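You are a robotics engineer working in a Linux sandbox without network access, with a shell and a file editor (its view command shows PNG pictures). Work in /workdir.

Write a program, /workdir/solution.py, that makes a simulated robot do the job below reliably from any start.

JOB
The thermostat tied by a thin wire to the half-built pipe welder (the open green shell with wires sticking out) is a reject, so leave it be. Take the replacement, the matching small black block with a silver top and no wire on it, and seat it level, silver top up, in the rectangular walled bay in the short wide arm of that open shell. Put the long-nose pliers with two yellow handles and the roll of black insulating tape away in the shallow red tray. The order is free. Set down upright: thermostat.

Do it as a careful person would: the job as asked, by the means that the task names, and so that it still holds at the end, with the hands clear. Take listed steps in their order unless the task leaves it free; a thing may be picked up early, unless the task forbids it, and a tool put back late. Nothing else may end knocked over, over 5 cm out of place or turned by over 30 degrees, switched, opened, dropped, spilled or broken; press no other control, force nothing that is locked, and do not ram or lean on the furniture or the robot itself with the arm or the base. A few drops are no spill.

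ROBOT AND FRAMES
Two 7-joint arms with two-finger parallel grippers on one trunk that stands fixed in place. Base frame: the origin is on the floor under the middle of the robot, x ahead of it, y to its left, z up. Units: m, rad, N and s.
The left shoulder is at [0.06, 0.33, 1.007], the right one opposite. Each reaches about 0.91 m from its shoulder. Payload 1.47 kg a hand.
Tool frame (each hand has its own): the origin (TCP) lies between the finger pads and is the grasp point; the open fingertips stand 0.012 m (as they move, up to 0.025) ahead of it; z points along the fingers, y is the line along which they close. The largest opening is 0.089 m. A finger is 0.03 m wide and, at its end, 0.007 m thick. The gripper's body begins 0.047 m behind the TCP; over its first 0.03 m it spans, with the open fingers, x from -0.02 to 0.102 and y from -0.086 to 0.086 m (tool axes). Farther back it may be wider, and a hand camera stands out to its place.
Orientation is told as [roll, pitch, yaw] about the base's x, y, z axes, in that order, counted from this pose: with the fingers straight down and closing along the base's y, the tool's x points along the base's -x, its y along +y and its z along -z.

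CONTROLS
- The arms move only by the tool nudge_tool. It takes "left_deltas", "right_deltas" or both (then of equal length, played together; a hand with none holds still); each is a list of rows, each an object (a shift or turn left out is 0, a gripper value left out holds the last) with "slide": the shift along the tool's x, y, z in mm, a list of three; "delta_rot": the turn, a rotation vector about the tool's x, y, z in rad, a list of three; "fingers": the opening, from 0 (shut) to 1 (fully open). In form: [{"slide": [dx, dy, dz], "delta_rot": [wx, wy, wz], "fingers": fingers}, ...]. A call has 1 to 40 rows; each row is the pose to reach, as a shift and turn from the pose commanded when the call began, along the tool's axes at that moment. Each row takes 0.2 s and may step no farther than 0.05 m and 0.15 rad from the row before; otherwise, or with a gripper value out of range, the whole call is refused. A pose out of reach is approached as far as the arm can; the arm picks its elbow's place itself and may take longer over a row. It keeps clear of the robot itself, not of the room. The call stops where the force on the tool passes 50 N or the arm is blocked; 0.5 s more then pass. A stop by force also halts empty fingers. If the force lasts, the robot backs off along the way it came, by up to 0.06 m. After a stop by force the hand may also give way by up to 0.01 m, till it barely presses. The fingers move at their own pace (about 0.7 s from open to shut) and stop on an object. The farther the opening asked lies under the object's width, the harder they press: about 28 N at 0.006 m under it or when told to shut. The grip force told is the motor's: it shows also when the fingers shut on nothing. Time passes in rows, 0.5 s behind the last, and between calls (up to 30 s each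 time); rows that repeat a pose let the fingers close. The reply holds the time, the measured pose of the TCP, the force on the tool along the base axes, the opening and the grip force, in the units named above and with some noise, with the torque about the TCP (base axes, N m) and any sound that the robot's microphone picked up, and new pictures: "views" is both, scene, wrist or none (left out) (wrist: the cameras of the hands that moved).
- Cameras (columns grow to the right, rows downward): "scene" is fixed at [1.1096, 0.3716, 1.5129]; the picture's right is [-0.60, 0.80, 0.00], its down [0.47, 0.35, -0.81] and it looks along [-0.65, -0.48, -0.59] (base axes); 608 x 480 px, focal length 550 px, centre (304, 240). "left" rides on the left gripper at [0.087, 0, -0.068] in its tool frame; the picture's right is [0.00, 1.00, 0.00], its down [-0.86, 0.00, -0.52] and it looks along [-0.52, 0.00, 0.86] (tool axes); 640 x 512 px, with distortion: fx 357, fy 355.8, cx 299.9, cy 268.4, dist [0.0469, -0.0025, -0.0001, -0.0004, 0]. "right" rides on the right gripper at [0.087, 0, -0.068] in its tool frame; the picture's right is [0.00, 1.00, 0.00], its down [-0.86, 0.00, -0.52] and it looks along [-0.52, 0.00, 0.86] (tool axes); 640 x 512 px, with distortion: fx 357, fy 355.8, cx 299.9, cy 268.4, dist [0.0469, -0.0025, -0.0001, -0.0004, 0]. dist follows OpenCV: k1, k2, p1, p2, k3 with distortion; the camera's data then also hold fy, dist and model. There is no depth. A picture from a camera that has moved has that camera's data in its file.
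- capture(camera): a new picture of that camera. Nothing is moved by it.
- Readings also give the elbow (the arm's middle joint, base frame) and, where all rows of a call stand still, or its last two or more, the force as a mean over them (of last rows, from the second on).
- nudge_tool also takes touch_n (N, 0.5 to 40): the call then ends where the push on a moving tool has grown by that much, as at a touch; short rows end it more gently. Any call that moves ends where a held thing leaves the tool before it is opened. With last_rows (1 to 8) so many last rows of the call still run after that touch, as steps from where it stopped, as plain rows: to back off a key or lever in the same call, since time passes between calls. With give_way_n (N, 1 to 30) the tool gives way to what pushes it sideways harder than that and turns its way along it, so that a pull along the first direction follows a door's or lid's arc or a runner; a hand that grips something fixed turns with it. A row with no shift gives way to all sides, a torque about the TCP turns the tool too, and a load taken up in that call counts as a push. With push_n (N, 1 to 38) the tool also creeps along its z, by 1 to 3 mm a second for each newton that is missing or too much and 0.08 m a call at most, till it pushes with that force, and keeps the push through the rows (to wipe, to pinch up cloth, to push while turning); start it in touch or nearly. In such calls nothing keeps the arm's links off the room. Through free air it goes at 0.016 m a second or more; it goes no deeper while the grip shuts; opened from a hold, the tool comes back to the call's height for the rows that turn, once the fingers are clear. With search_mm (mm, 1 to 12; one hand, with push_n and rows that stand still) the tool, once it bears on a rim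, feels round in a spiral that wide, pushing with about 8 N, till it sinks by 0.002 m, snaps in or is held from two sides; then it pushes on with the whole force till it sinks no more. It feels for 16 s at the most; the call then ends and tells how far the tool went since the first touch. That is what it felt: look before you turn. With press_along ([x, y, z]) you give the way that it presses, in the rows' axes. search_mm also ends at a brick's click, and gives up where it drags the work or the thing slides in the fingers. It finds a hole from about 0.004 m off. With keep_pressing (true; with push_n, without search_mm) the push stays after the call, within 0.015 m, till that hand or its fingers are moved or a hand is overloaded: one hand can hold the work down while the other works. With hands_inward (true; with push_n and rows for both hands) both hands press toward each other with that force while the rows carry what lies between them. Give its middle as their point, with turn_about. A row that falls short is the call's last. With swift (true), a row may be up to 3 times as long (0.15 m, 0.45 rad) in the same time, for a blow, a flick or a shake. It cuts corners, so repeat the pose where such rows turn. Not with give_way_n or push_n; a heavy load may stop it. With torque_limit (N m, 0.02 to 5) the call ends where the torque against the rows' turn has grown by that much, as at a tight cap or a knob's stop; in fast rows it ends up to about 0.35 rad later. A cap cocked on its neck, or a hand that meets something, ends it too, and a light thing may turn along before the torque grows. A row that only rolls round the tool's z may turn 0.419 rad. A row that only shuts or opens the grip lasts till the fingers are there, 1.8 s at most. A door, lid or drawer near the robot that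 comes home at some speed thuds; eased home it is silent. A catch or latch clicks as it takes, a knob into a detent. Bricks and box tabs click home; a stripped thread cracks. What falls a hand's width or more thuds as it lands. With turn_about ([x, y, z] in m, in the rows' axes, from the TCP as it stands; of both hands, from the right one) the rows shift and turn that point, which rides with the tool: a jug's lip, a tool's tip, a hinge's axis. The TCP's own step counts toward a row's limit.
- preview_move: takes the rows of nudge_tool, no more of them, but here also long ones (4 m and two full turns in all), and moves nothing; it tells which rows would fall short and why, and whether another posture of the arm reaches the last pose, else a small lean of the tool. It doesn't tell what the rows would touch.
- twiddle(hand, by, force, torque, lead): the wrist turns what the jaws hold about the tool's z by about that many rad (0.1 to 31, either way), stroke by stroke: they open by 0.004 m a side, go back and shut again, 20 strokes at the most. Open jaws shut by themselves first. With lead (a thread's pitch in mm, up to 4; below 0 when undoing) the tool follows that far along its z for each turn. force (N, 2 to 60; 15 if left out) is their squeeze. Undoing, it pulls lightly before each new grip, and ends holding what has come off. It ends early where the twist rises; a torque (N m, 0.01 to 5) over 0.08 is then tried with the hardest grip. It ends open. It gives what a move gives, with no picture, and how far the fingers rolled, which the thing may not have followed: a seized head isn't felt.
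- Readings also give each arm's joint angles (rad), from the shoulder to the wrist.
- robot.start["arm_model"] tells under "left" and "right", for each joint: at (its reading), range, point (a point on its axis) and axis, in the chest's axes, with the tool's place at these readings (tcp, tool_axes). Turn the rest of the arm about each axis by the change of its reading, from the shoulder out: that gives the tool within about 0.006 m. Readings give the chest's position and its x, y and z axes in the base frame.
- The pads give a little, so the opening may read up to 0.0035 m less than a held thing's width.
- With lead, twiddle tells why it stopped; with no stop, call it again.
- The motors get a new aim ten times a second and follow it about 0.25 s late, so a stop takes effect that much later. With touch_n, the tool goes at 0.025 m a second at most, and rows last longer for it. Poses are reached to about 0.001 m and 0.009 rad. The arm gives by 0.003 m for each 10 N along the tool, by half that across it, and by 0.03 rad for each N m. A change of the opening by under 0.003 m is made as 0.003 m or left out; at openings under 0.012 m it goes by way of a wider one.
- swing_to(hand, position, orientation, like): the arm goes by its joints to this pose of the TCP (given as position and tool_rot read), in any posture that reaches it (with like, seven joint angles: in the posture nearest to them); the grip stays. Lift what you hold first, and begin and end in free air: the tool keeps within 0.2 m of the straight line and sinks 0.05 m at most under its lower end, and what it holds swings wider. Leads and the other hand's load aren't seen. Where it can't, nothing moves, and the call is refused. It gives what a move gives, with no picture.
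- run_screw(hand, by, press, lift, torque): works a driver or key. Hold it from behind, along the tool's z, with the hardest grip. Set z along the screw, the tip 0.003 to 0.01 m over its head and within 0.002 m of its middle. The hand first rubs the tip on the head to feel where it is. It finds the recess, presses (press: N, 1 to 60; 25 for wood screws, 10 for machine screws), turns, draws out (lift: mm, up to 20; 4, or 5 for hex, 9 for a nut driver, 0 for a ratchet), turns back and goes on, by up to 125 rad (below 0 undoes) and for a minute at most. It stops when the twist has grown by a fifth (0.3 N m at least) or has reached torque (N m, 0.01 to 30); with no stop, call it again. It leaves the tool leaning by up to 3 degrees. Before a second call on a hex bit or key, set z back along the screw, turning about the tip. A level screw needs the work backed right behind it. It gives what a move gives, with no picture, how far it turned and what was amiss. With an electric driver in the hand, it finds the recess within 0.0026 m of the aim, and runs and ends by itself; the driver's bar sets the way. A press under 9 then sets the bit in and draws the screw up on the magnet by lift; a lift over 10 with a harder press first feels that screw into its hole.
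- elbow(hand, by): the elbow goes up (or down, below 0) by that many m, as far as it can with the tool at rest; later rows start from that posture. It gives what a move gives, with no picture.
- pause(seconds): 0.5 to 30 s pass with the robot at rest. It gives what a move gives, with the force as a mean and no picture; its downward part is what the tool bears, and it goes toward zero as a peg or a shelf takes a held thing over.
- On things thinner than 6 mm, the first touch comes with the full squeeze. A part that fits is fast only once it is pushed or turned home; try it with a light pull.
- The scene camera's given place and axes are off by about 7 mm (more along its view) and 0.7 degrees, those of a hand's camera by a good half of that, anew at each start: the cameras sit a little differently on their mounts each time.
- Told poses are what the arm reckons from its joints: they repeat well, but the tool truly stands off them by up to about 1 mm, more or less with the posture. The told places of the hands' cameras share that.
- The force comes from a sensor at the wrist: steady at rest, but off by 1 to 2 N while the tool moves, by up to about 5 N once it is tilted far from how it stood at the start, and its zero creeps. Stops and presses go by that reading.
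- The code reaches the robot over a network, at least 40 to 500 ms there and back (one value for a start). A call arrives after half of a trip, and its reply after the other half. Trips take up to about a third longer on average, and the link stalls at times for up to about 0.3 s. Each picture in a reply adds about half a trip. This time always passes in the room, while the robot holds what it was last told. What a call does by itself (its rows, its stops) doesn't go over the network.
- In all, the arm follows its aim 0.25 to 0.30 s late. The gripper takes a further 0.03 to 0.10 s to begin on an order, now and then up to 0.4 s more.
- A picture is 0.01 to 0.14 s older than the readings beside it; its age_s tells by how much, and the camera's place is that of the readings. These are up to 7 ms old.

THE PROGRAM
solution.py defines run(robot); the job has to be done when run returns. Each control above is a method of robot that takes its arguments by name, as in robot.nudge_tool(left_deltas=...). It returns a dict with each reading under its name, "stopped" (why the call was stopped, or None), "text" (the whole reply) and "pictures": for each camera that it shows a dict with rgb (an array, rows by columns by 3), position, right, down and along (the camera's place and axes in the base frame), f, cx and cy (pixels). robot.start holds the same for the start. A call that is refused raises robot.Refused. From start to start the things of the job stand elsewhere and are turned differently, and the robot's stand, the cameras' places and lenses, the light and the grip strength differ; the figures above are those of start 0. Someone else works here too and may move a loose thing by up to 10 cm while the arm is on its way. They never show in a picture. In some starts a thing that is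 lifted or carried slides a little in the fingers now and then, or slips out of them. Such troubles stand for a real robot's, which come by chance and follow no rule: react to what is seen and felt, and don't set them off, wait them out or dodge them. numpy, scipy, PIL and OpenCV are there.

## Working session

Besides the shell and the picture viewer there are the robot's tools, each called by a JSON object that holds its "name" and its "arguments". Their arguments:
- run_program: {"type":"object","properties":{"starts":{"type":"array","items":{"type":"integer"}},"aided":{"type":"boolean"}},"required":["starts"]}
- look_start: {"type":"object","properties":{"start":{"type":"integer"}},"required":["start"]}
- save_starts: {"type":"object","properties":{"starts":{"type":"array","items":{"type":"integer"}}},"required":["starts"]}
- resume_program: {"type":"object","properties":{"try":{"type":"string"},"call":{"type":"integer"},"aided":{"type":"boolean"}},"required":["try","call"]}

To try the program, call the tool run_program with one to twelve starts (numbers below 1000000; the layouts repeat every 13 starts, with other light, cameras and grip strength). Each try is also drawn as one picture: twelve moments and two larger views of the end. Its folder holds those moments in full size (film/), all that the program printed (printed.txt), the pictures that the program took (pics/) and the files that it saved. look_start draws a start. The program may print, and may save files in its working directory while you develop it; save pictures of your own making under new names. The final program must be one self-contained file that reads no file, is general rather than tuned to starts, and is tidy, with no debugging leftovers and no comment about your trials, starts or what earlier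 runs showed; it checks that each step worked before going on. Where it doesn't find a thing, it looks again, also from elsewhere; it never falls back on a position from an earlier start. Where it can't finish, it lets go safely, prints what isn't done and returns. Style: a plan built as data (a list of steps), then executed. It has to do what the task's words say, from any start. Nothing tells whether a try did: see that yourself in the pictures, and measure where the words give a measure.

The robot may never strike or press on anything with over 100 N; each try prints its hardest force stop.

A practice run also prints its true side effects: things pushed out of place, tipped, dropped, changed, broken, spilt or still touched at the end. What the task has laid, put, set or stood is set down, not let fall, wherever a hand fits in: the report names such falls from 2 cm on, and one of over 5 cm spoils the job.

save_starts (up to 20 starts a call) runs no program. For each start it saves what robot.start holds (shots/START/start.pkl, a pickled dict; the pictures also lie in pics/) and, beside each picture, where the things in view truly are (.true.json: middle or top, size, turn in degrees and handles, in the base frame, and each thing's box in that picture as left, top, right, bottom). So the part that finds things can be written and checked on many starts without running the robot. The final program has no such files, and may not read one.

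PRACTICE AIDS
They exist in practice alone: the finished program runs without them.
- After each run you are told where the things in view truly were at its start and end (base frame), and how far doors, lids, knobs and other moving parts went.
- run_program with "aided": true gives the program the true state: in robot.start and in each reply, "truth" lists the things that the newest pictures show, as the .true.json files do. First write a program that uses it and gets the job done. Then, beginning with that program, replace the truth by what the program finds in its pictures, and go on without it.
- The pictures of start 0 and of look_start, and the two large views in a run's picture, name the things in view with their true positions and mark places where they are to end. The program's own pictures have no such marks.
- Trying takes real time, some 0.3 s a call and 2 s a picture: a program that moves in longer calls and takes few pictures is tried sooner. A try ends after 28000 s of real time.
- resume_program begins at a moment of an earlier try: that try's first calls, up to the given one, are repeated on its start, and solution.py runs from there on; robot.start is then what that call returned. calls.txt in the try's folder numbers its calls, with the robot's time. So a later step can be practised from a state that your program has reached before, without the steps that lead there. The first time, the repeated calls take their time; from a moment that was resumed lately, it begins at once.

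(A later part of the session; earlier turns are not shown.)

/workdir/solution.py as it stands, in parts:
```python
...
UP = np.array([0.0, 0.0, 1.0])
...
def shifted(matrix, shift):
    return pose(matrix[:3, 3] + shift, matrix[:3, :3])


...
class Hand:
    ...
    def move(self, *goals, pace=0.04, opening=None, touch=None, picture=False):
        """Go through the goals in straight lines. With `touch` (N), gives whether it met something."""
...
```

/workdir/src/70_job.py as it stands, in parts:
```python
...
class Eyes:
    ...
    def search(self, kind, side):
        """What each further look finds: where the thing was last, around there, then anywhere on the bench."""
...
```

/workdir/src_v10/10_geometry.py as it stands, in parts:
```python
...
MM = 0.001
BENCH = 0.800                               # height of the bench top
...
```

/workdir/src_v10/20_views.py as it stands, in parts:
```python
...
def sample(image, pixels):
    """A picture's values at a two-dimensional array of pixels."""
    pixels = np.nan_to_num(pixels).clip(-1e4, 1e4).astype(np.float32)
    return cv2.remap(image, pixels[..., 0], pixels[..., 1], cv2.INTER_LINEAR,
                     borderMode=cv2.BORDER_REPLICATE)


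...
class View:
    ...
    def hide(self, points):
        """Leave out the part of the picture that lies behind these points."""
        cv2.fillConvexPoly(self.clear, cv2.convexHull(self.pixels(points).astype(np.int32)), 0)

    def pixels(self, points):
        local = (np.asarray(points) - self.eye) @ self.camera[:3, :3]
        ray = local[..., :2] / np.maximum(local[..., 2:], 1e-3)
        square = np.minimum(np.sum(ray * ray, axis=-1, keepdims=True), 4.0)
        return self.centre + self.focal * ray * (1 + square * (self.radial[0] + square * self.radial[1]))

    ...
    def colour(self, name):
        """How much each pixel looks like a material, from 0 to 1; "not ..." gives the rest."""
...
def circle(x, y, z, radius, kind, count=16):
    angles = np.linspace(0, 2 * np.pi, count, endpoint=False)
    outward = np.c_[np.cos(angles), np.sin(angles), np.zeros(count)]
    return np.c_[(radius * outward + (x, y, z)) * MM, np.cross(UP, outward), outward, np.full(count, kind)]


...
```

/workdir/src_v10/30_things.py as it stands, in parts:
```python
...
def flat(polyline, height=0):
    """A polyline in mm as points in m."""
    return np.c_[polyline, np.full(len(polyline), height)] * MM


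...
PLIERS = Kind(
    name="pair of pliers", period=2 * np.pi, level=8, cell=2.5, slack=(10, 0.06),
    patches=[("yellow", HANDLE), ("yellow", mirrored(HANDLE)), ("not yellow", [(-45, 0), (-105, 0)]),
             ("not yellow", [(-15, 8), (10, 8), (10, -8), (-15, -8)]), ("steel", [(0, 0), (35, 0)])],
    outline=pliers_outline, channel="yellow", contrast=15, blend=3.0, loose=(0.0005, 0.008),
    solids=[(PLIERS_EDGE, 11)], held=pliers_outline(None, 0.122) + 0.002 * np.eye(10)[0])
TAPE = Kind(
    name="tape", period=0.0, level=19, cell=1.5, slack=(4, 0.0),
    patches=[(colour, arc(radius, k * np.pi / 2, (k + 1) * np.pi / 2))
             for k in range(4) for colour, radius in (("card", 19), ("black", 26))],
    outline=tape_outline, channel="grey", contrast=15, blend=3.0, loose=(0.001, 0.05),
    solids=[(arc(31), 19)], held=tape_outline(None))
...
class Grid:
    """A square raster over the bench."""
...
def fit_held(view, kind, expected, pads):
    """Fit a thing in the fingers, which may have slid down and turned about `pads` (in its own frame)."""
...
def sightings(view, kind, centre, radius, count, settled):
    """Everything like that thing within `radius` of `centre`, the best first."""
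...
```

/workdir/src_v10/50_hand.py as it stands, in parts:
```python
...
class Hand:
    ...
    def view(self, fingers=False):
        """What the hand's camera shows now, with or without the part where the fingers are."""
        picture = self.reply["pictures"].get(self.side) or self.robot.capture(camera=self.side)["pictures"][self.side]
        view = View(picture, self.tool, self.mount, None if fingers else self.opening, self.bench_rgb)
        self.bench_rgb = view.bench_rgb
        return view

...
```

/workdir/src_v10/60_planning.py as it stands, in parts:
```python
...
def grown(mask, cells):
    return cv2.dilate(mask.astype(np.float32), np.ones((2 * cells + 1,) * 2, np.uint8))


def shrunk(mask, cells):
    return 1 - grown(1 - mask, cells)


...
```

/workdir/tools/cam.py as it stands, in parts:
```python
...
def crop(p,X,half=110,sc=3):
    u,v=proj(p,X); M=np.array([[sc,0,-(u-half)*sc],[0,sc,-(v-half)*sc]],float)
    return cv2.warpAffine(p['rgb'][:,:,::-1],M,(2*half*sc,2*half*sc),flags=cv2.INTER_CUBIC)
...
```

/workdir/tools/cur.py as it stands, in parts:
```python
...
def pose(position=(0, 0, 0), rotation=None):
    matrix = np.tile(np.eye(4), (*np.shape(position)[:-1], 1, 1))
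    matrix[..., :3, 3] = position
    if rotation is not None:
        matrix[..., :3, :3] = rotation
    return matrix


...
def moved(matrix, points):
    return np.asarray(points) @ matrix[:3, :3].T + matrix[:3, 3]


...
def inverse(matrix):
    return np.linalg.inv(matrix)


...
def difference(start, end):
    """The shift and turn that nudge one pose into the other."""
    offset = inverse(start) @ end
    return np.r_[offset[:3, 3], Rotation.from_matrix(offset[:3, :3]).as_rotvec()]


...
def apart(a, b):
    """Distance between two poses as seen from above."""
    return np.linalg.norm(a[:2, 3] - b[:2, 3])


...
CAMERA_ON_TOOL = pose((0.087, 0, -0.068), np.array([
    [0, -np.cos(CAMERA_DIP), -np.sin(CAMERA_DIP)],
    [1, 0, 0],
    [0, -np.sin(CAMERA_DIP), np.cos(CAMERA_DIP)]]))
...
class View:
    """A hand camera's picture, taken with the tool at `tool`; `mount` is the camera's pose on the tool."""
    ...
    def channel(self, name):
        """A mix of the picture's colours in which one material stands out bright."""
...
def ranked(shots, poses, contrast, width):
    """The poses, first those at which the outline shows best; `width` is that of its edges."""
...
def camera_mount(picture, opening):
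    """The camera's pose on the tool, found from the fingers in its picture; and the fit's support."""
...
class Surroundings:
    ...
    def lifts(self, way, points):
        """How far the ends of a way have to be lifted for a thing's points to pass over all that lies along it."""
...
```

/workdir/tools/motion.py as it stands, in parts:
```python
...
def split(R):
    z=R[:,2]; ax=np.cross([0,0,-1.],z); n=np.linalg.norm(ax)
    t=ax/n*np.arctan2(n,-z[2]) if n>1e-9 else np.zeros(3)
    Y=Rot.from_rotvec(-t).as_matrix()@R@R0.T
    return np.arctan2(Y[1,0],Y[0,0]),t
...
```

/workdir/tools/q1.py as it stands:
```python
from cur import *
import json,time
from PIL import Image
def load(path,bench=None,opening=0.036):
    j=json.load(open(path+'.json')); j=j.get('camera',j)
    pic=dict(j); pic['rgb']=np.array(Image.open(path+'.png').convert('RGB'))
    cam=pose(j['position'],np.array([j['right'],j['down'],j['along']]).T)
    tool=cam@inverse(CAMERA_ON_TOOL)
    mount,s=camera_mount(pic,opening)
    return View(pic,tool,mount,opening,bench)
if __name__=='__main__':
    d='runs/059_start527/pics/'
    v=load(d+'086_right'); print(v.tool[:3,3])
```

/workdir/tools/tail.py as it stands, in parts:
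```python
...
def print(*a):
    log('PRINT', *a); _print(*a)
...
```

View /workdir/view/a.png

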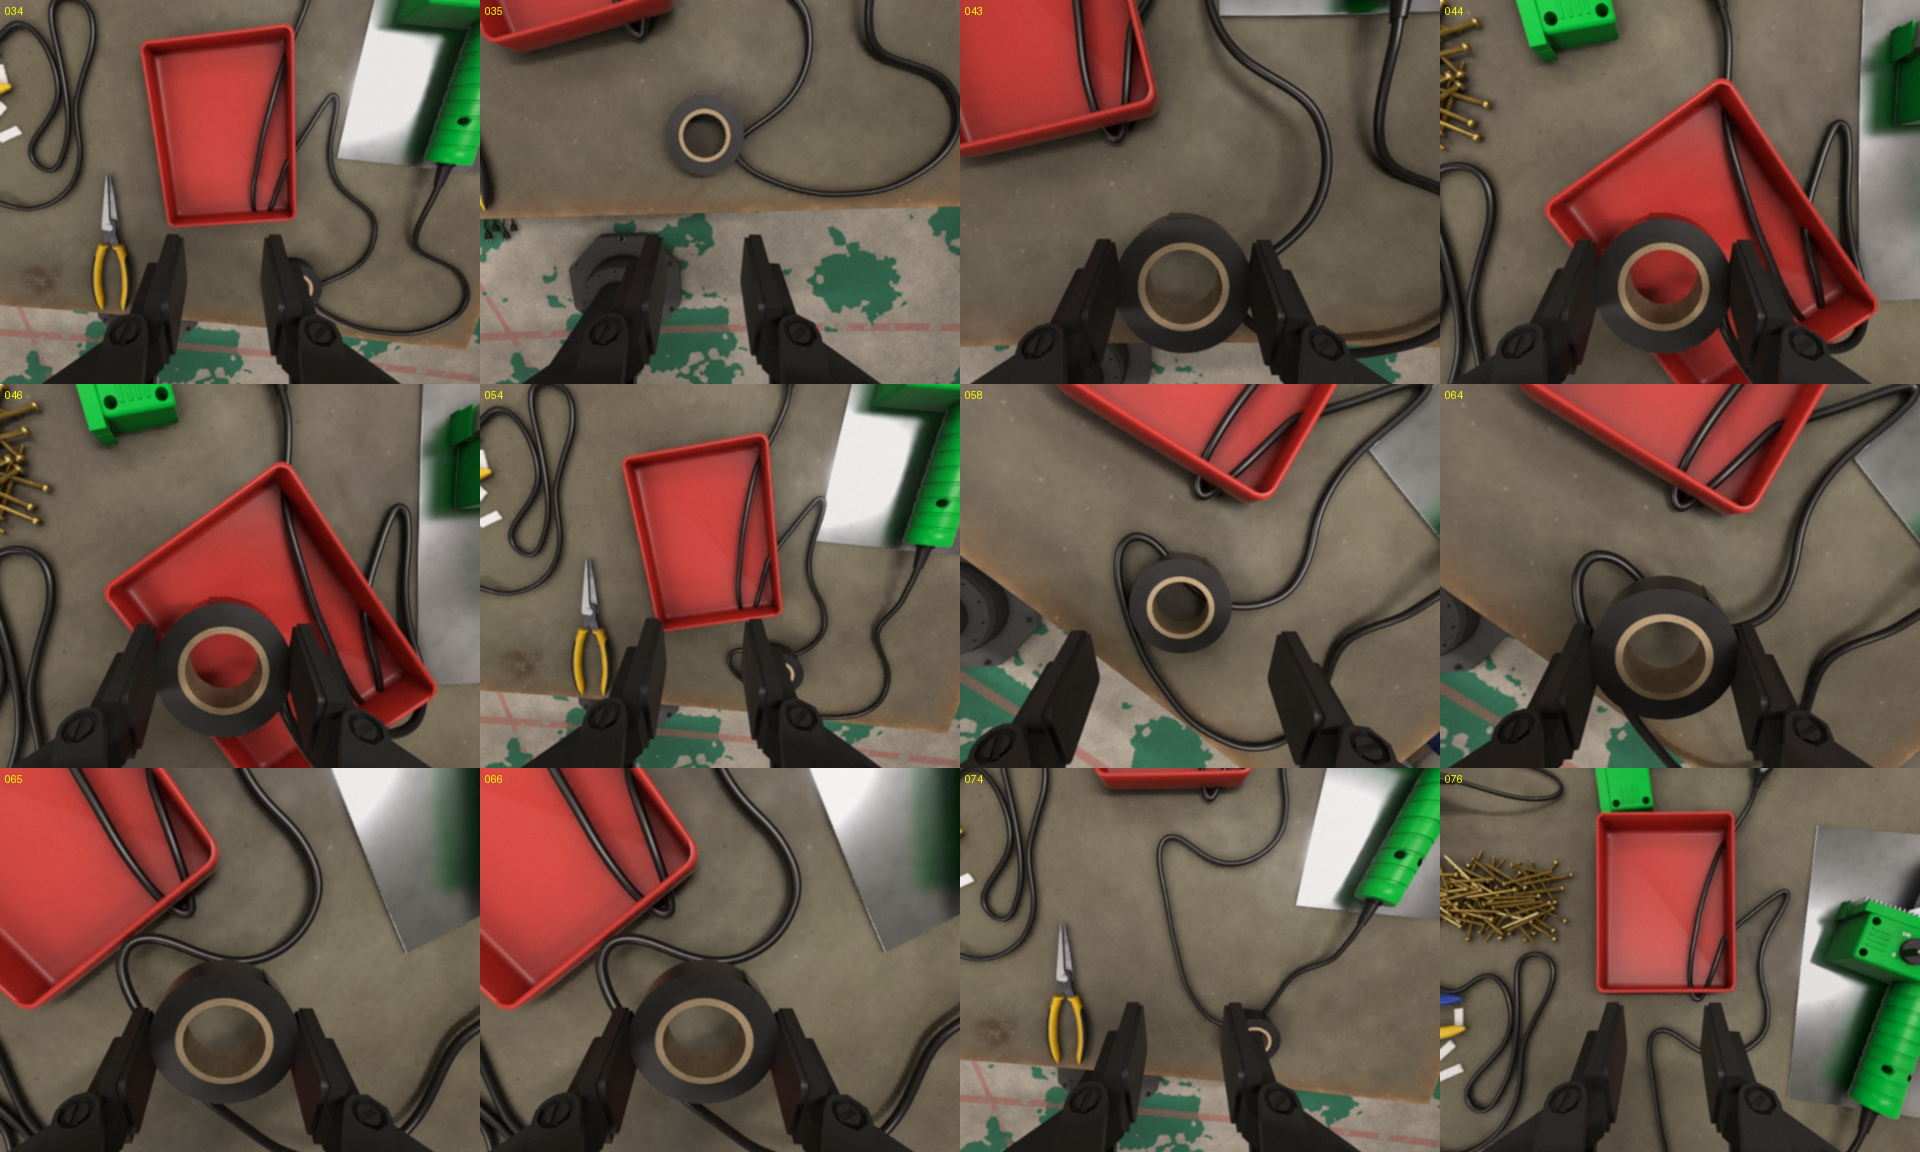

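```bash
cd /workdir && cat > tools/l8.py <<'E'
import glob,json,re,sys
import numpy as np
from PIL import Image,ImageDraw
L=int(sys.argv[1]); tape=np.array(eval(sys.argv[2])); out=[]
for d in sorted(glob.glob('runs/0[2-9]*')):
    s=int(re.search(r'start(\d+)',d)[1])
    if s%13!=L: continue
    low=[]
    for f in sorted(glob.glob(d+'/pics/*_right.json')):
        j=json.load(open(f)); p=np.array(j['position'])
        if p[2]<1.0: low.append((f,np.linalg.norm(p[:2]-tape)))
    idx=[i for i,(f,r) in enumerate(low) if r<0.1]
    if len(idx)>=2 and idx[1]+1<len(low): out.append((d,low[idx[1]][0],low[idx[1]+1][0]))
print(len(out))
W,H=320,256; out=out[-15:]
o=Image.new('RGB',(W*6,H*((len(out)+2)//3)))
for i,(d,a,b) in enumerate(out):
    for k,f in enumerate((a,b)):
        m=Image.open(f.replace('.json','.png')).resize((W,H)); ImageDraw.Draw(m).text((5,5),d[5:],fill='yellow'); o.paste(m,((i%3*2+k)*W,i//3*H))
o.save('view/a.png')
E
python tools/l8.py 8 "(.62,-.349)"
```

```text
7
```

View /workdir/view/a.png

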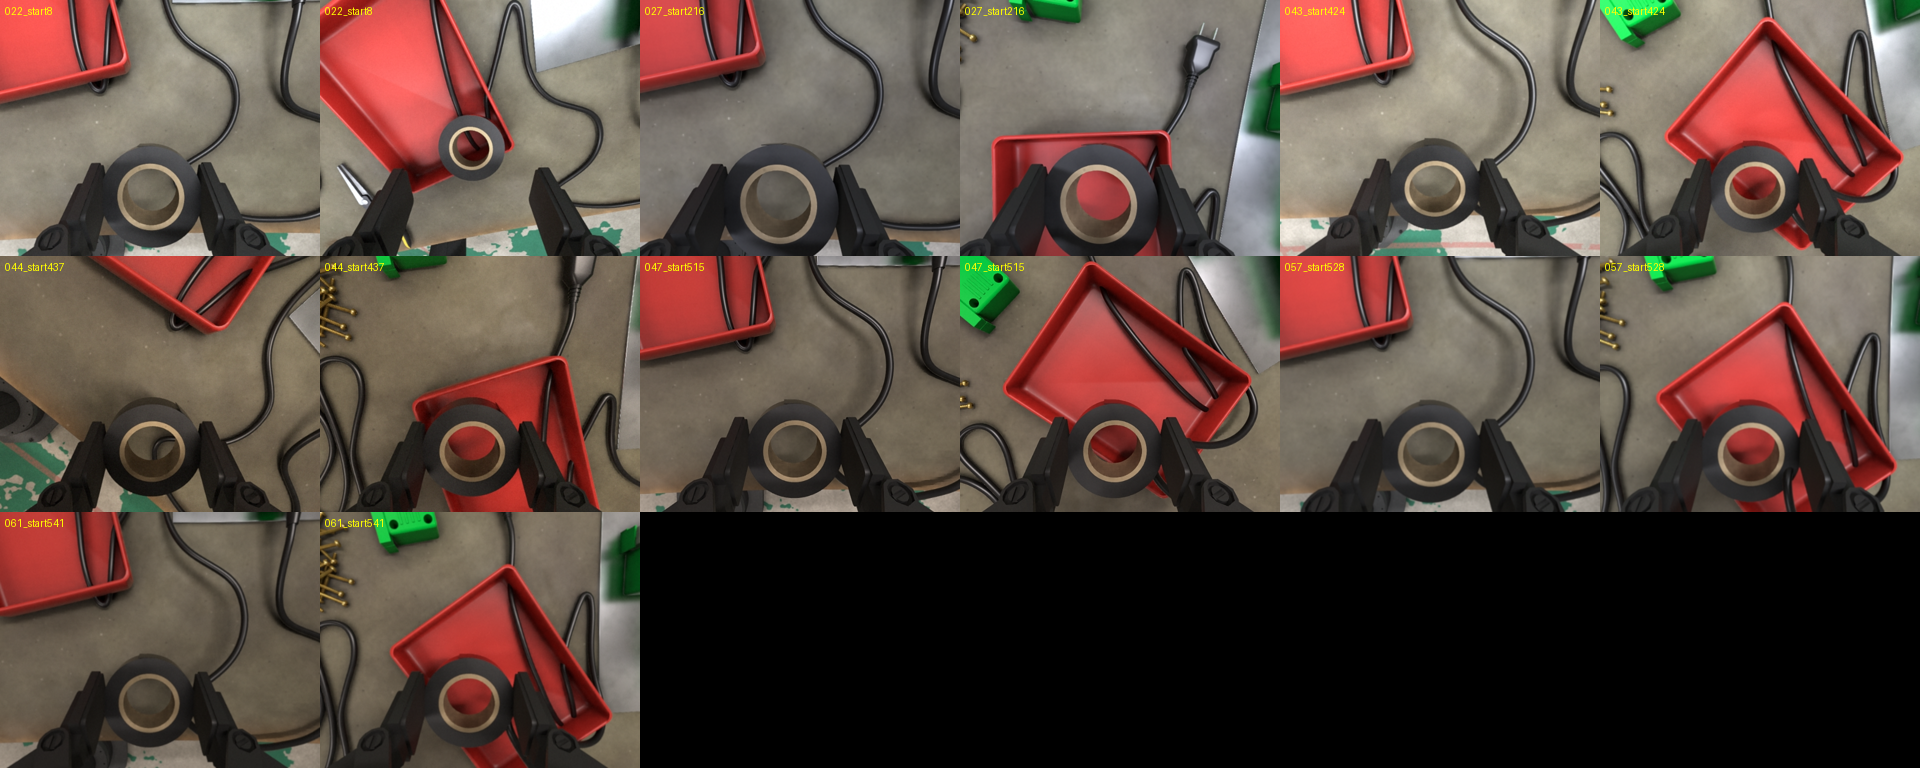

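```bash
cd /workdir && ls runs/0{22_start8,27_start216,43_start424,44_start437,47_start515,57_start528}/log.txt 2>&1; for r in 022_start8 027_start216 043_start424; do grep -A8 -m1 '^PLAN tape' runs/$r/log.txt | cut -c1-190; done; python - <<'E'
import glob,json
import numpy as np
from PIL import Image,ImageDraw
rows=[]
for r in ('027_start216','043_start424','047_start515','057_start528'):
    fs=sorted(glob.glob(f'runs/{r}/pics/*_right.json'))
    P=[np.array(json.load(open(f))['position']) for f in fs]
    i=[k for k,p in enumerate(P) if p[2]<1.0 and np.linalg.norm(p[:2]-(.62,-.349))<.1][0]
    rows.append([(r,f) for f in fs[i:i+5]])
W,H=384,307
o=Image.new('RGB',(W*5,H*4))
for a,row in enumerate(rows):
    for b,(r,f) in enumerate(row):
        m=Image.open(f.replace('.json','.png')).convert('RGB').point(lambda v:int(255*(v/255)**0.7)).resize((W,H)); ImageDraw.Draw(m).text((5,5),r+' '+f[-14:-11],fill='yellow'); o.paste(m,(b*W,a*H))
o.save('view/a.png')
E
```

```text
ls: cannot access 'runs/043_start424/log.txt': No such file or directory
ls: cannot access 'runs/044_start437/log.txt': No such file or directory
ls: cannot access 'runs/047_start515/log.txt': No such file or directory
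ls: cannot access 'runs/057_start528/log.txt': No such file or directory
runs/022_start8/log.txt
runs/027_start216/log.txt
PLAN tape right Tray cost 10.0 pads [ 0.  0. 11.] open 78 lean 26 start [ 620.2 -348.5  799.2    0.7    0. ] place [ 826.  -252.2  805.2    3.5   11.4] gaps pick 61.5 place 5.0 body 5.0 8.8s
  #57 175.7 nudge r n=4 [0.6085, -0.3488, 0.8804] w 0.0781 0.1 F [-0.7, 0.2, -0.1] q [0.3, 0.2, -0.3, 2.3, 0.2, 0.2, -0.2] el 1.2879  PIC 
    refit tape support 0.98 moved [ -0.1  -0.7  -0.1 -20.5   4.4  -0. ] TRUE [0.62, -0.349, 0.81] yaw 102.0 tilt 0 [0.8, 0.819]
  #58 176.9 nudge r n=2 [0.6203, -0.3483, 0.8578] w 0.0781 0.0 F [-0.4, -0.3, -0.9] q [0.4, 0.3, -0.4, 2.3, 0.3, 0.2, -0.3] el 1.277   
  #59 178.9 nudge r n=7 [0.6192, -0.3479, 0.8278] w 0.0781 0.1 F [-0.3, 0.1, -0.3] q [0.3, 0.3, -0.3, 2.3, 0.4, 0.1, -0.3] el 1.2681 touch  
  #60 180.7 nudge r n=1 [0.6197, -0.3481, 0.8289] w 0.0605 27.2 F [0.5, 0.8, 1.9] q [0.3, 0.3, -0.3, 2.3, 0.4, 0.1, -0.3] el 1.2681   
  #61 183.0 nudge r n=8 [0.619, -0.3488, 0.8756] w 0.0605 26.9 F [-0.4, -0.2, -1.0] q [0.4, 0.2, -0.4, 2.3, 0.2, 0.2, -0.2] el 1.2828  PIC 
DROPPING tape share over obstacles 0.34 at 0.54
  #62 185.8 nudge r n=10 [0.73, -0.2936, 0.8753] w 0.0683 0.1 F [-0.4, -0.1, -0.4] q [0.3, 0.5, -0.3, 1.8, 0.3, 0.4, -0.2] el 1.2329   
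PLAN tape right Tray cost 10.3 pads [ 0.  0. 11.] open 78 lean 26>25 tilt 1>3 start [ 620.4 -348.2  799.     0.7    0. ] place [ 824.7 -253.9  806.5    3.4   11.3] gaps pick 61.5 place 4.0 b
  #25 110.5 nudge r n=4 [0.609, -0.3484, 0.8809] w 0.0781 0.1 F [0.1, -0.5, 0.0] q [0.6, 0.2, -0.6, 2.3, 0.4, 0.3, -0.3] el 1.2849  PIC 
    refit tape support 0.99 moved [-0.6 -0.3  0.2  4.5 -0.1 -0. ] 
  #26 111.6 nudge r n=2 [0.6193, -0.3484, 0.8578] w 0.0781 0.0 F [-0.3, -0.5, 0.4] q [0.5, 0.3, -0.5, 2.2, 0.5, 0.2, -0.4] el 1.2751   
  #27 113.7 nudge r n=7 [0.6189, -0.348, 0.8273] w 0.0781 0.2 F [-0.3, -0.7, 0.0] q [0.5, 0.4, -0.4, 2.2, 0.7, 0.2, -0.6] el 1.265 touch  
  #28 115.4 nudge r n=1 [0.6192, -0.348, 0.829] w 0.0621 27.9 F [-0.1, 0.1, 2.7] q [0.5, 0.4, -0.4, 2.2, 0.7, 0.2, -0.6] el 1.2649   
  #29 117.7 nudge r n=8 [0.6184, -0.348, 0.876] w 0.0616 28.1 F [-0.3, -0.7, -0.5] q [0.6, 0.2, -0.6, 2.3, 0.5, 0.3, -0.4] el 1.2811  PIC 
    held tape support 0.95 moved [  0.5   0.5   5.2  -1.4 109.1   6.7] at [ 618.1 -347.8  851.4    5.7    0.4] 0.1s 
  #30 121.0 nudge r n=13 [0.8222, -0.2514, 0.8731] w 0.0616 28.3 F [-0.2, -0.1, -0.5] q [0.4, 0.8, -0.4, 1.4, 0.6, 0.5, -0.4] el 1.165  PIC grep: runs/043_start424/log.txt: No such file or directory
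```

View /workdir/view/a.png

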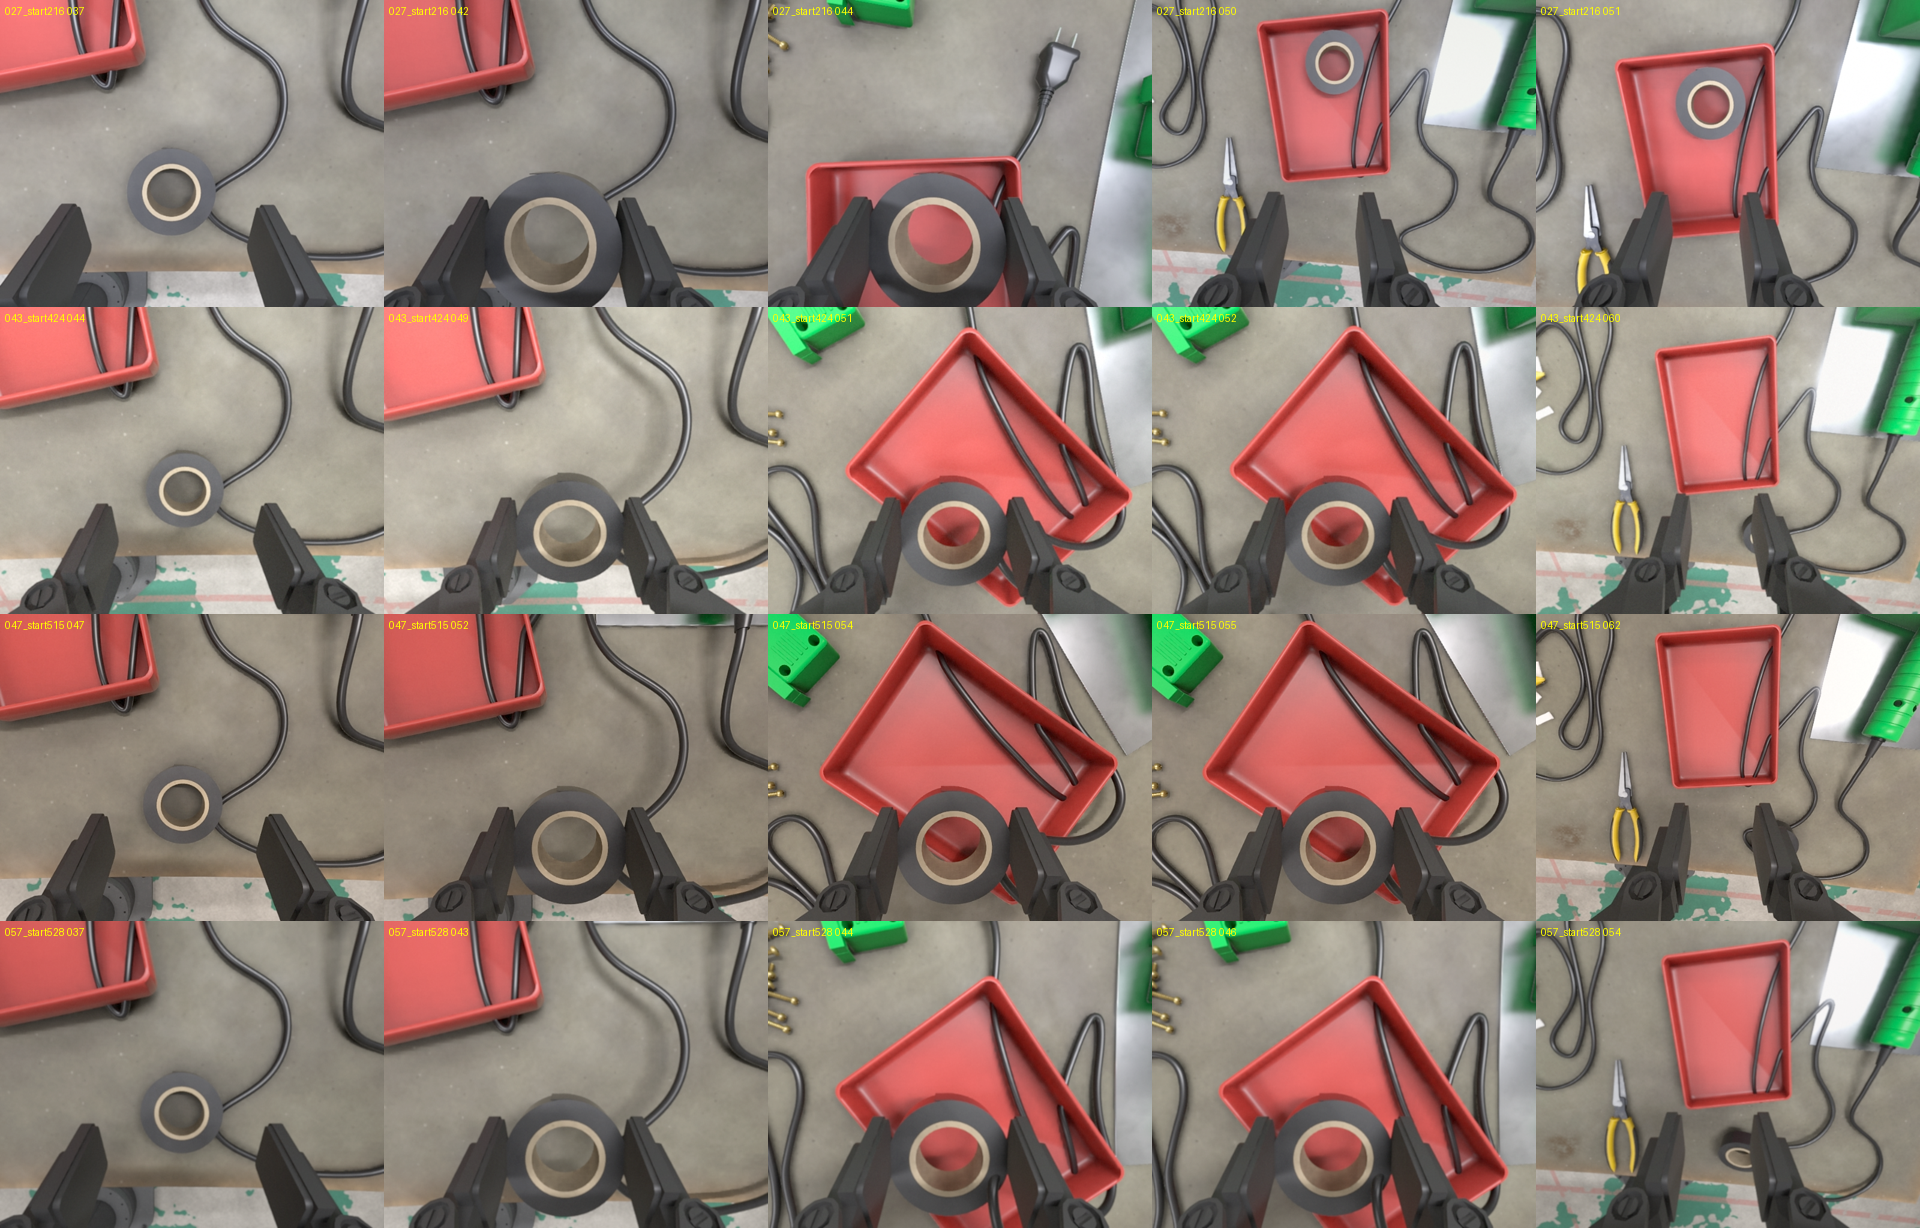

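```bash
cd /workdir && cat > tools/x_high.py <<'E'

def run(robot):
    hand = Hand(robot, "right")
    print(hand.tool[:3, 3], hand.opening)
    for k in range(6):
        hand.move(shifted(hand.aim, (0.045 if k == 0 else 0.025) * UP), pace=0.008, picture=True)
        robot.capture(camera="scene")
        print(hand.tool[2, 3], hand.reply["right_wrist_force"])
E
cat src/*.py tools/x_high.py > solution.py
cat > tools/strip.py <<'E'
import glob,sys
from PIL import Image,ImageDraw
rows=[]
for d in sys.argv[1:]:
    d=glob.glob(f'runs/{d}*')[0]
    rows.append([(f,None) for f in sorted(glob.glob(d+'/pics/*_right.png'))][-7:])
    s=[(f,(60,200,330,416)) for f in sorted(glob.glob(d+'/pics/*_scene.png'))][-7:]
    if s: rows.append(s)
W,H=270,216
o=Image.new('RGB',(W*7,H*len(rows)))
for a,row in enumerate(rows):
    for b,(f,c) in enumerate(row):
        m=Image.open(f).convert('RGB'); m=(m.crop(c) if c else m).point(lambda v:int(255*(v/255)**0.7)).resize((W,H)); ImageDraw.Draw(m).text((5,5),f[5:8]+' '+f.split('/')[-1],fill='yellow'); o.paste(m,(b*W,a*H))
o.save('view/a.png')
E
```

```text
(no output)
```

{"name": "resume_program", "arguments": {"try": "runs/061_start541", "call": 28}}

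```text
start 541: the program ran to its end; ended at 117 s after 12 calls; force stops 0; side effects: tape is still touched; picture: runs/062_start541/film.png
truly, at the start (base frame, m): spare thermostat middle [0.578, -0.063, 0.815], turned 166.0 degrees; thermostat bay of the half-built welder top [0.582, 0.179, 0.802], turned -73.0 degrees; long-nose pliers middle [0.642, -0.128, 0.805], turned -178.0 degrees; thermostat tray middle [0.779, -0.251, 0.819], turned -79.0 degrees; insulating tape middle [0.62, -0.349, 0.81], turned 102.0 degrees; cord brown core middle [0.611, 0.157, 0.822]; cord blue core middle [0.659, 0.147, 0.823]; long red lamp lead middle [0.652, 0.166, 0.825]; splice sleeve middle [0.668, 0.163, 0.827], turned -23.0 degrees; short red lamp lead middle [0.614, 0.197, 0.826]; short lead sleeve middle [0.619, 0.205, 0.829], turned -23.0 degrees; black lamp link middle [0.605, 0.181, 0.813]; cord grommet middle [0.666, 0.056, 0.808], turned -76.0 degrees; wide sleeve middle [0.687, 0.078, 0.801], turned -137.0 degrees; thermostat capillary middle [0.653, 0.213, 0.823]; half-built pipe welder middle [0.589, 0.172, 0.82], turned -73.0 degrees
truly, at the end (base frame, m): spare thermostat middle [0.581, 0.18, 0.817], turned 103.0 degrees; thermostat bay of the half-built welder top [0.582, 0.179, 0.802], turned -73.0 degrees; long-nose pliers middle [0.642, -0.128, 0.805], turned -178.0 degrees; thermostat tray middle [0.775, -0.255, 0.817], turned -77.0 degrees; insulating tape middle [0.62, -0.348, 0.979], turned 102.0 degrees; finished welder flex middle [0.706, -0.399, 0.806]; long-nose pliers moving arm middle [0.615, -0.15, 0.805], turned to 0.0 degrees (shut 0.0, open -14.0); bubble wrap middle [0.594, 0.446, 0.813], its own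 corners [[0.598, 0.401, 0.819], [0.562, 0.469, 0.822], [0.555, 0.464, 0.808], [0.592, 0.401, 0.808]], 39% lying open; wrapped heating plate middle [0.595, 0.454, 0.811], turned 118.0 degrees; finished welder dial middle [0.916, -0.437, 0.853], turned to 0.0 degrees (shut 0.0, open 240.0); taped sheet of dot stickers middle [0.537, 0.36, 0.768], its own corners [[0.527, 0.38, 0.748], [0.527, 0.34, 0.748], [0.548, 0.34, 0.788], [0.548, 0.38, 0.788]], 53% lying open; finished pipe welder middle [0.896, -0.44, 0.823], turned 180.0 degrees; steel stand foot middle [0.622, 0.373, 0.809], turned -63.0 degrees; bubble wrap middle [0.588, 0.272, 0.82], its own corners [[0.592, 0.319, 0.817], [0.612, 0.245, 0.827], [0.63, 0.233, 0.826], [0.6, 0.315, 0.809]], 44% lying open; steel test plate middle [0.91, -0.448, 0.801], turned -90.0 degrees; finished welder plug middle [0.943, -0.316, 0.808], turned 104.0 degrees
truly, parts that move: long-nose pliers moving arm turns from 0 (shut) to -14 (open) degrees: 0 at the start, 0 to 0 on the way, 0 at the end; finished welder dial turns from 0 (shut) to 240 (open) degrees: 0 at the start, 0 to 0 on the way, 0 at the end
[ 0.6211 -0.3488  0.8329] 0.0604
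0.8783 [0.2, 0.0, -0.1]
0.9034 [0.2, 0.0, -0.3]
0.9283 [0.3, -0.4, -0.3]
0.9536 [0.2, -0.3, -0.4]
0.9781 [0.2, -0.1, 0.3]
1.0031 [0.1, -0.2, 0.1]
```

```bash
cd /workdir && python tools/strip.py 062
```

```text
(no output)
```

View /workdir/view/a.png

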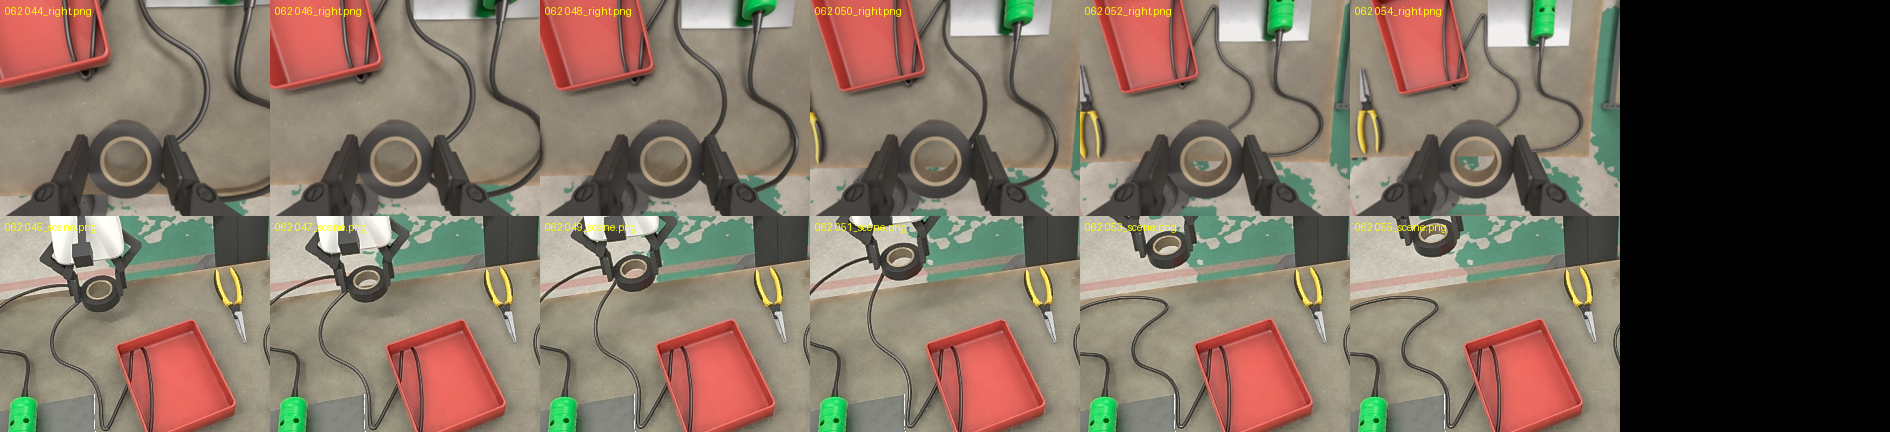

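```bash
cd /workdir && sed -n 146,200p src/30_things.py; cat > tools/q4.py <<'E'
from q1 import *
import glob,re,pickle
from multiprocessing import Pool
def pairs(d):
    fs=sorted(glob.glob(d+'/pics/*_right.json')); out=[]
    T=[]
    for f in fs:
        j=json.load(open(f)); T.append(pose(j['position'],np.array([j['right'],j['down'],j['along']]).T)@inverse(CAMERA_ON_TOOL))
    for i in range(len(fs)-1):
        a,b=T[i],T[i+1]; df=difference(a,b)
        if a[2,3]<0.90 and b[2,3]<0.90 and np.linalg.norm(df[3:])<0.06 and apart(a,b)<0.03 and np.linalg.norm(df[:3])>0.004: out.append((fs[i][:-5],fs[i+1][:-5]))
    return fs,out
def raw(path):
    j=json.load(open(path+'.json')); pic=dict(j); pic['rgb']=np.array(Image.open(path+'.png').convert('RGB'))
    return pic,pose(j['position'],np.array([j['right'],j['down'],j['along']]).T)@inverse(CAMERA_ON_TOOL)
def one(d):
    fs,ps=pairs(d); res=[]
    if not ps: return res
    w=[f for f in fs if '/000_' not in f][0][:-5]
    pic,tool=raw(w); mount,s=camera_mount(pic,0.036)
    if s<0.55: return res
    bench=View(pic,tool,mount,0.036).bench_rgb
    for a,b in ps:
        pa,ta=raw(a); pb,tb=raw(b)
        for kind,op,oh in ((TAPE,0.078,0.061),(PLIERS,0.061,0.032)):
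            va=View(pa,ta,mount,op,bench); tip=moved(tb,(0,0,0.02))
            f=[x for x in sightings(va,kind,tip[:2],0.03 if kind is TAPE else 0.09,3,on_bench) if x.quality>0.45]
            if not f: continue
            vb=View(pb,tb,mount,None,bench); st=f[0].pose
            best=ranked([(vb,vb.channel(kind.channel),kind.held)],pose(np.outer(np.arange(0.015,0.075,0.001),UP))@st,15,0.002)[0]
            where,sup=fit_held(vb,kind,best,np.array([0,0,.012]) if kind is TAPE else np.array([-.06,0,.0045]))
            if sup>0.4: res.append((kind.name,a,b,mount,bench,st,where,op,oh))
    return res
if __name__=='__main__':
    ds=[d for d in sorted(glob.glob('runs/0[2-6]*')) if int(d[5:8])>=27]
    with Pool(4) as p: r=sum(p.map(one,ds),[])
    pickle.dump(r,open('tools/lifts.pkl','wb')); print(len(r),sum(x[0]=='tape' for x in r))
E
cat src/*.py > tools/cur.py; time python tools/q4.py
```

```text
# ---------------------------------------------------------------- finding things in a picture

class Grid:
    """A square raster over the bench."""

    def __init__(self, centre, half, cell):
        self.cell, self.count = cell, 2 * int(np.ceil(half / cell)) + 1
        self.corner = np.asarray(centre[:2]) - cell * (self.count // 2)

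    def blank(self):
        return np.zeros((self.count, self.count), np.float32)

    def points(self, height):
        x, y = np.meshgrid(*(self.corner[:, None] + self.cell * np.arange(self.count)))
        return np.stack([x, y, np.full(x.shape, height)], axis=-1)

    def cells(self, points):
        return (points[..., :2] - self.corner) / self.cell

    def drawn(self, corners):
        """A polygon as a mask."""
        return cv2.fillPoly(self.blank(), [np.round(16 * self.cells(corners)).astype(np.int32)], 1, shift=4)


@dataclass(eq=False)
class Sighting:
    pose: np.ndarray
    likeness: float         # how well the colours match, 0 to 1
    support: float          # share of the outline that lies on edges

    @property
    def quality(self):
        return self.likeness * self.support


def likely_places(view, kind, centre, radius, count):
    """The best matches of a thing's top view within `radius`: pairs of pose and likeness."""
    patches = [(colour, spaced(polyline, 10) / kind.cell) for colour, polyline in kind.patches]
    rim = int(max(np.linalg.norm(spots, axis=1).max() for _, spots in patches)) + 1
    grid = Grid(centre, radius + rim * kind.cell * MM, kind.cell * MM)
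    points = grid.points(BENCH + kind.level * MM)
    pixels, size = view.pixels(points), grid.count - 2 * rim
    clear = sample(view.clear, pixels)
    unseen = {colour: 0.7 if "not" in colour else 0.3 for colour, _ in patches}
    maps = {colour: blur(clear * sample(view.colour(colour), pixels) + (1 - clear) * guess, 0.5)
            for colour, guess in unseen.items()}
    yaws = np.linspace(0, kind.period, max(1, round(kind.period * rim / 2.5)), endpoint=False)
    scores = np.ones((len(yaws), size, size), np.float32)
    for score, yaw in zip(scores, yaws):
        for colour, spots in patches:
            offsets = np.round(spots @ turn(yaw * UP)[:2, :2].T).astype(int) + rim
            score *= sum(maps[colour][y:y + size, x:x + size] for x, y in offsets) / len(offsets)
    points = points[rim:-rim, rim:-rim]
    best = scores.max(axis=0) ** (1 / len(patches)) * (np.linalg.norm(points[..., :2] - centre[:2], axis=-1) <= radius)
    places = []
343 165
real	1m53.232s
user	3m19.000s
sys	0m19.830s
```

```bash
cd /workdir && cat > tools/q5.py <<'E'
from q4 import *
def raised(before, after, where):
    points = Grid(where[:3, 3], 0.11, MM).points(BENCH + 0.003)
    (was_dark, was_clear), (dark, clear) = ([sample(image, view.pixels(points)) for image in (view.colour("dark"), view.clear)] for view in (before, after))
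    new = (dark * clear > 0.5) * (grown((was_dark > 0.2) | (was_clear < 0.99), 3) == 0)
    return new
def two(x):
    name,a,b,mount,bench,st,where,op,oh=x; kind=TAPE if name=='tape' else PLIERS
    pa,ta=raw(a); pb,tb=raw(b); va=View(pa,ta,mount,op,bench); vb=View(pb,tb,mount,oh,bench)
    for polygon,height in kind.solids: vb.hide(moved(where,np.vstack([flat(polygon),flat(polygon,height)])))
    new=raised(va,vb,st@pose((0 if kind is TAPE else -.04,0,0)))
    n,_,stats,_=cv2.connectedComponentsWithStats(new.astype(np.uint8))
    return (int(new.sum()),int(shrunk(new,1).sum()),int(stats[1:,4].max(initial=0)),name,b[5:],int(re.search(r'start(\d+)',b)[1])%13)
if __name__=='__main__':
    r=pickle.load(open('tools/lifts.pkl','rb'))
    with Pool(4) as p: s=p.map(two,r)
    for n in ('tape','pair of pliers'):
        t=sorted([x for x in s if x[3]==n],reverse=True)
        for x in t[:16]: print(x)
        print('L8',[x[:3]+(x[4][:12],) for x in t if x[5]==8], np.median([x[0] for x in t]))
E
python tools/q5.py
```

```text
(1241, 431, 379, 'tape', '034_start311/pics/284_right', 12)
(733, 108, 300, 'tape', '047_start515/pics/052_right', 8)
(720, 364, 460, 'tape', '044_start440/pics/042_right', 11)
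(548, 322, 443, 'tape', '061_start544/pics/053_right', 11)
(543, 12, 205, 'tape', '039_start314/pics/016_right', 2)
(507, 173, 216, 'tape', '027_start217/pics/149_right', 9)
(507, 78, 121, 'tape', '027_start217/pics/185_right', 9)
(475, 74, 314, 'tape', '057_start528/pics/043_right', 8)
(456, 155, 297, 'tape', '061_start541/pics/064_right', 8)
(386, 179, 300, 'tape', '034_start310/pics/043_right', 11)
(384, 34, 294, 'tape', '061_start541/pics/043_right', 8)
(345, 104, 234, 'tape', '043_start424/pics/068_right', 8)
(339, 74, 309, 'tape', '061_start536/pics/043_right', 3)
(335, 25, 234, 'tape', '047_start513/pics/042_right', 6)
(324, 33, 267, 'tape', '043_start424/pics/049_right', 8)
(320, 48, 318, 'tape', '027_start208/pics/043_right', 0)
L8 [(733, 108, 300, '047_start515'), (475, 74, 314, '057_start528'), (456, 155, 297, '061_start541'), (384, 34, 294, '061_start541'), (345, 104, 234, '043_start424'), (324, 33, 267, '043_start424'), (214, 2, 123, '044_start437'), (162, 15, 89, '043_start424'), (159, 11, 101, '027_start216'), (157, 0, 53, '047_start515'), (154, 4, 66, '057_start528'), (154, 1, 112, '057_start528'), (116, 5, 45, '043_start424'), (10, 0, 6, '061_start541')] 113.0
(989, 480, 399, 'pair of pliers', '056_start1814/pics/058_right', 7)
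(958, 645, 474, 'pair of pliers', '060_start527/pics/139_right', 7)
(868, 334, 519, 'pair of pliers', '056_start1814/pics/021_right', 7)
(794, 41, 517, 'pair of pliers', '057_start527/pics/221_right', 7)
(749, 388, 386, 'pair of pliers', '056_start1814/pics/075_right', 7)
(704, 255, 294, 'pair of pliers', '056_start1814/pics/040_right', 7)
(611, 273, 335, 'pair of pliers', '056_start1814/pics/092_right', 7)
(604, 126, 259, 'pair of pliers', '061_start540/pics/071_right', 7)
(541, 117, 217, 'pair of pliers', '046_start1697/pics/043_right', 7)
(499, 76, 195, 'pair of pliers', '047_start514/pics/083_right', 7)
(431, 187, 233, 'pair of pliers', '046_start1702/pics/109_right', 12)
(266, 15, 91, 'pair of pliers', '043_start436/pics/068_right', 7)
(94, 3, 40, 'pair of pliers', '027_start215/pics/091_right', 7)
(86, 44, 86, 'pair of pliers', '033_start1582/pics/045_right', 9)
(71, 2, 31, 'pair of pliers', '044_start440/pics/068_right', 11)
(39, 4, 13, 'pair of pliers', '056_start1817/pics/143_right', 10)
L8 [(20, 0, 14, '027_start216'), (0, 0, 0, '057_start528'), (0, 0, 0, '047_start515'), (0, 0, 0, '044_start437'), (0, 0, 0, '043_start424'), (0, 0, 0, '027_start216')] 0.0
```

```bash
cd /workdir && cat > tools/q6.py <<'E'
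from q5 import *
r=pickle.load(open('tools/lifts.pkl','rb'))
keys=['047_start515/pics/052','057_start528/pics/043','061_start541/pics/043','061_start541/pics/064','044_start440/pics/042','061_start544/pics/053','039_start314/pics/016','061_start536/pics/043','047_start513/pics/042','043_start424/pics/068','027_start208/pics/043','060_start527/pics/139']
o=Image.new('RGB',(480*4,384*3))
for i,k in enumerate(keys):
    name,a,b,mount,bench,st,where,op,oh=[x for x in r if k in x[2]][0]; kind=TAPE if name=='tape' else PLIERS
    pa,ta=raw(a); pb,tb=raw(b); va=View(pa,ta,mount,op,bench); vb=View(pb,tb,mount,oh,bench)
    for polygon,height in kind.solids: vb.hide(moved(where,np.vstack([flat(polygon),flat(polygon,height)])))
    c=st@pose((0 if kind is TAPE else -.04,0,0)); new=raised(va,vb,c)
    px=vb.pixels(Grid(c[:3,3],0.11,MM).points(BENCH+.003)[new>0]).astype(int).clip(0,(639,511))
    im=(255*(vb.rgb/255)**0.7).astype(np.uint8); im[vb.clear<.5,2]+=40
    for p in px: cv2.circle(im,tuple(int(v) for v in p),1,(0,255,0),-1)
    cv2.putText(im,k,(5,20),0,.6,(255,255,0),2)
    o.paste(Image.fromarray(im).resize((480,384)),(i%4*480,i//4*384))
o.save('view/a.png')
E
python tools/q6.py
```

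```text
(no output)
```

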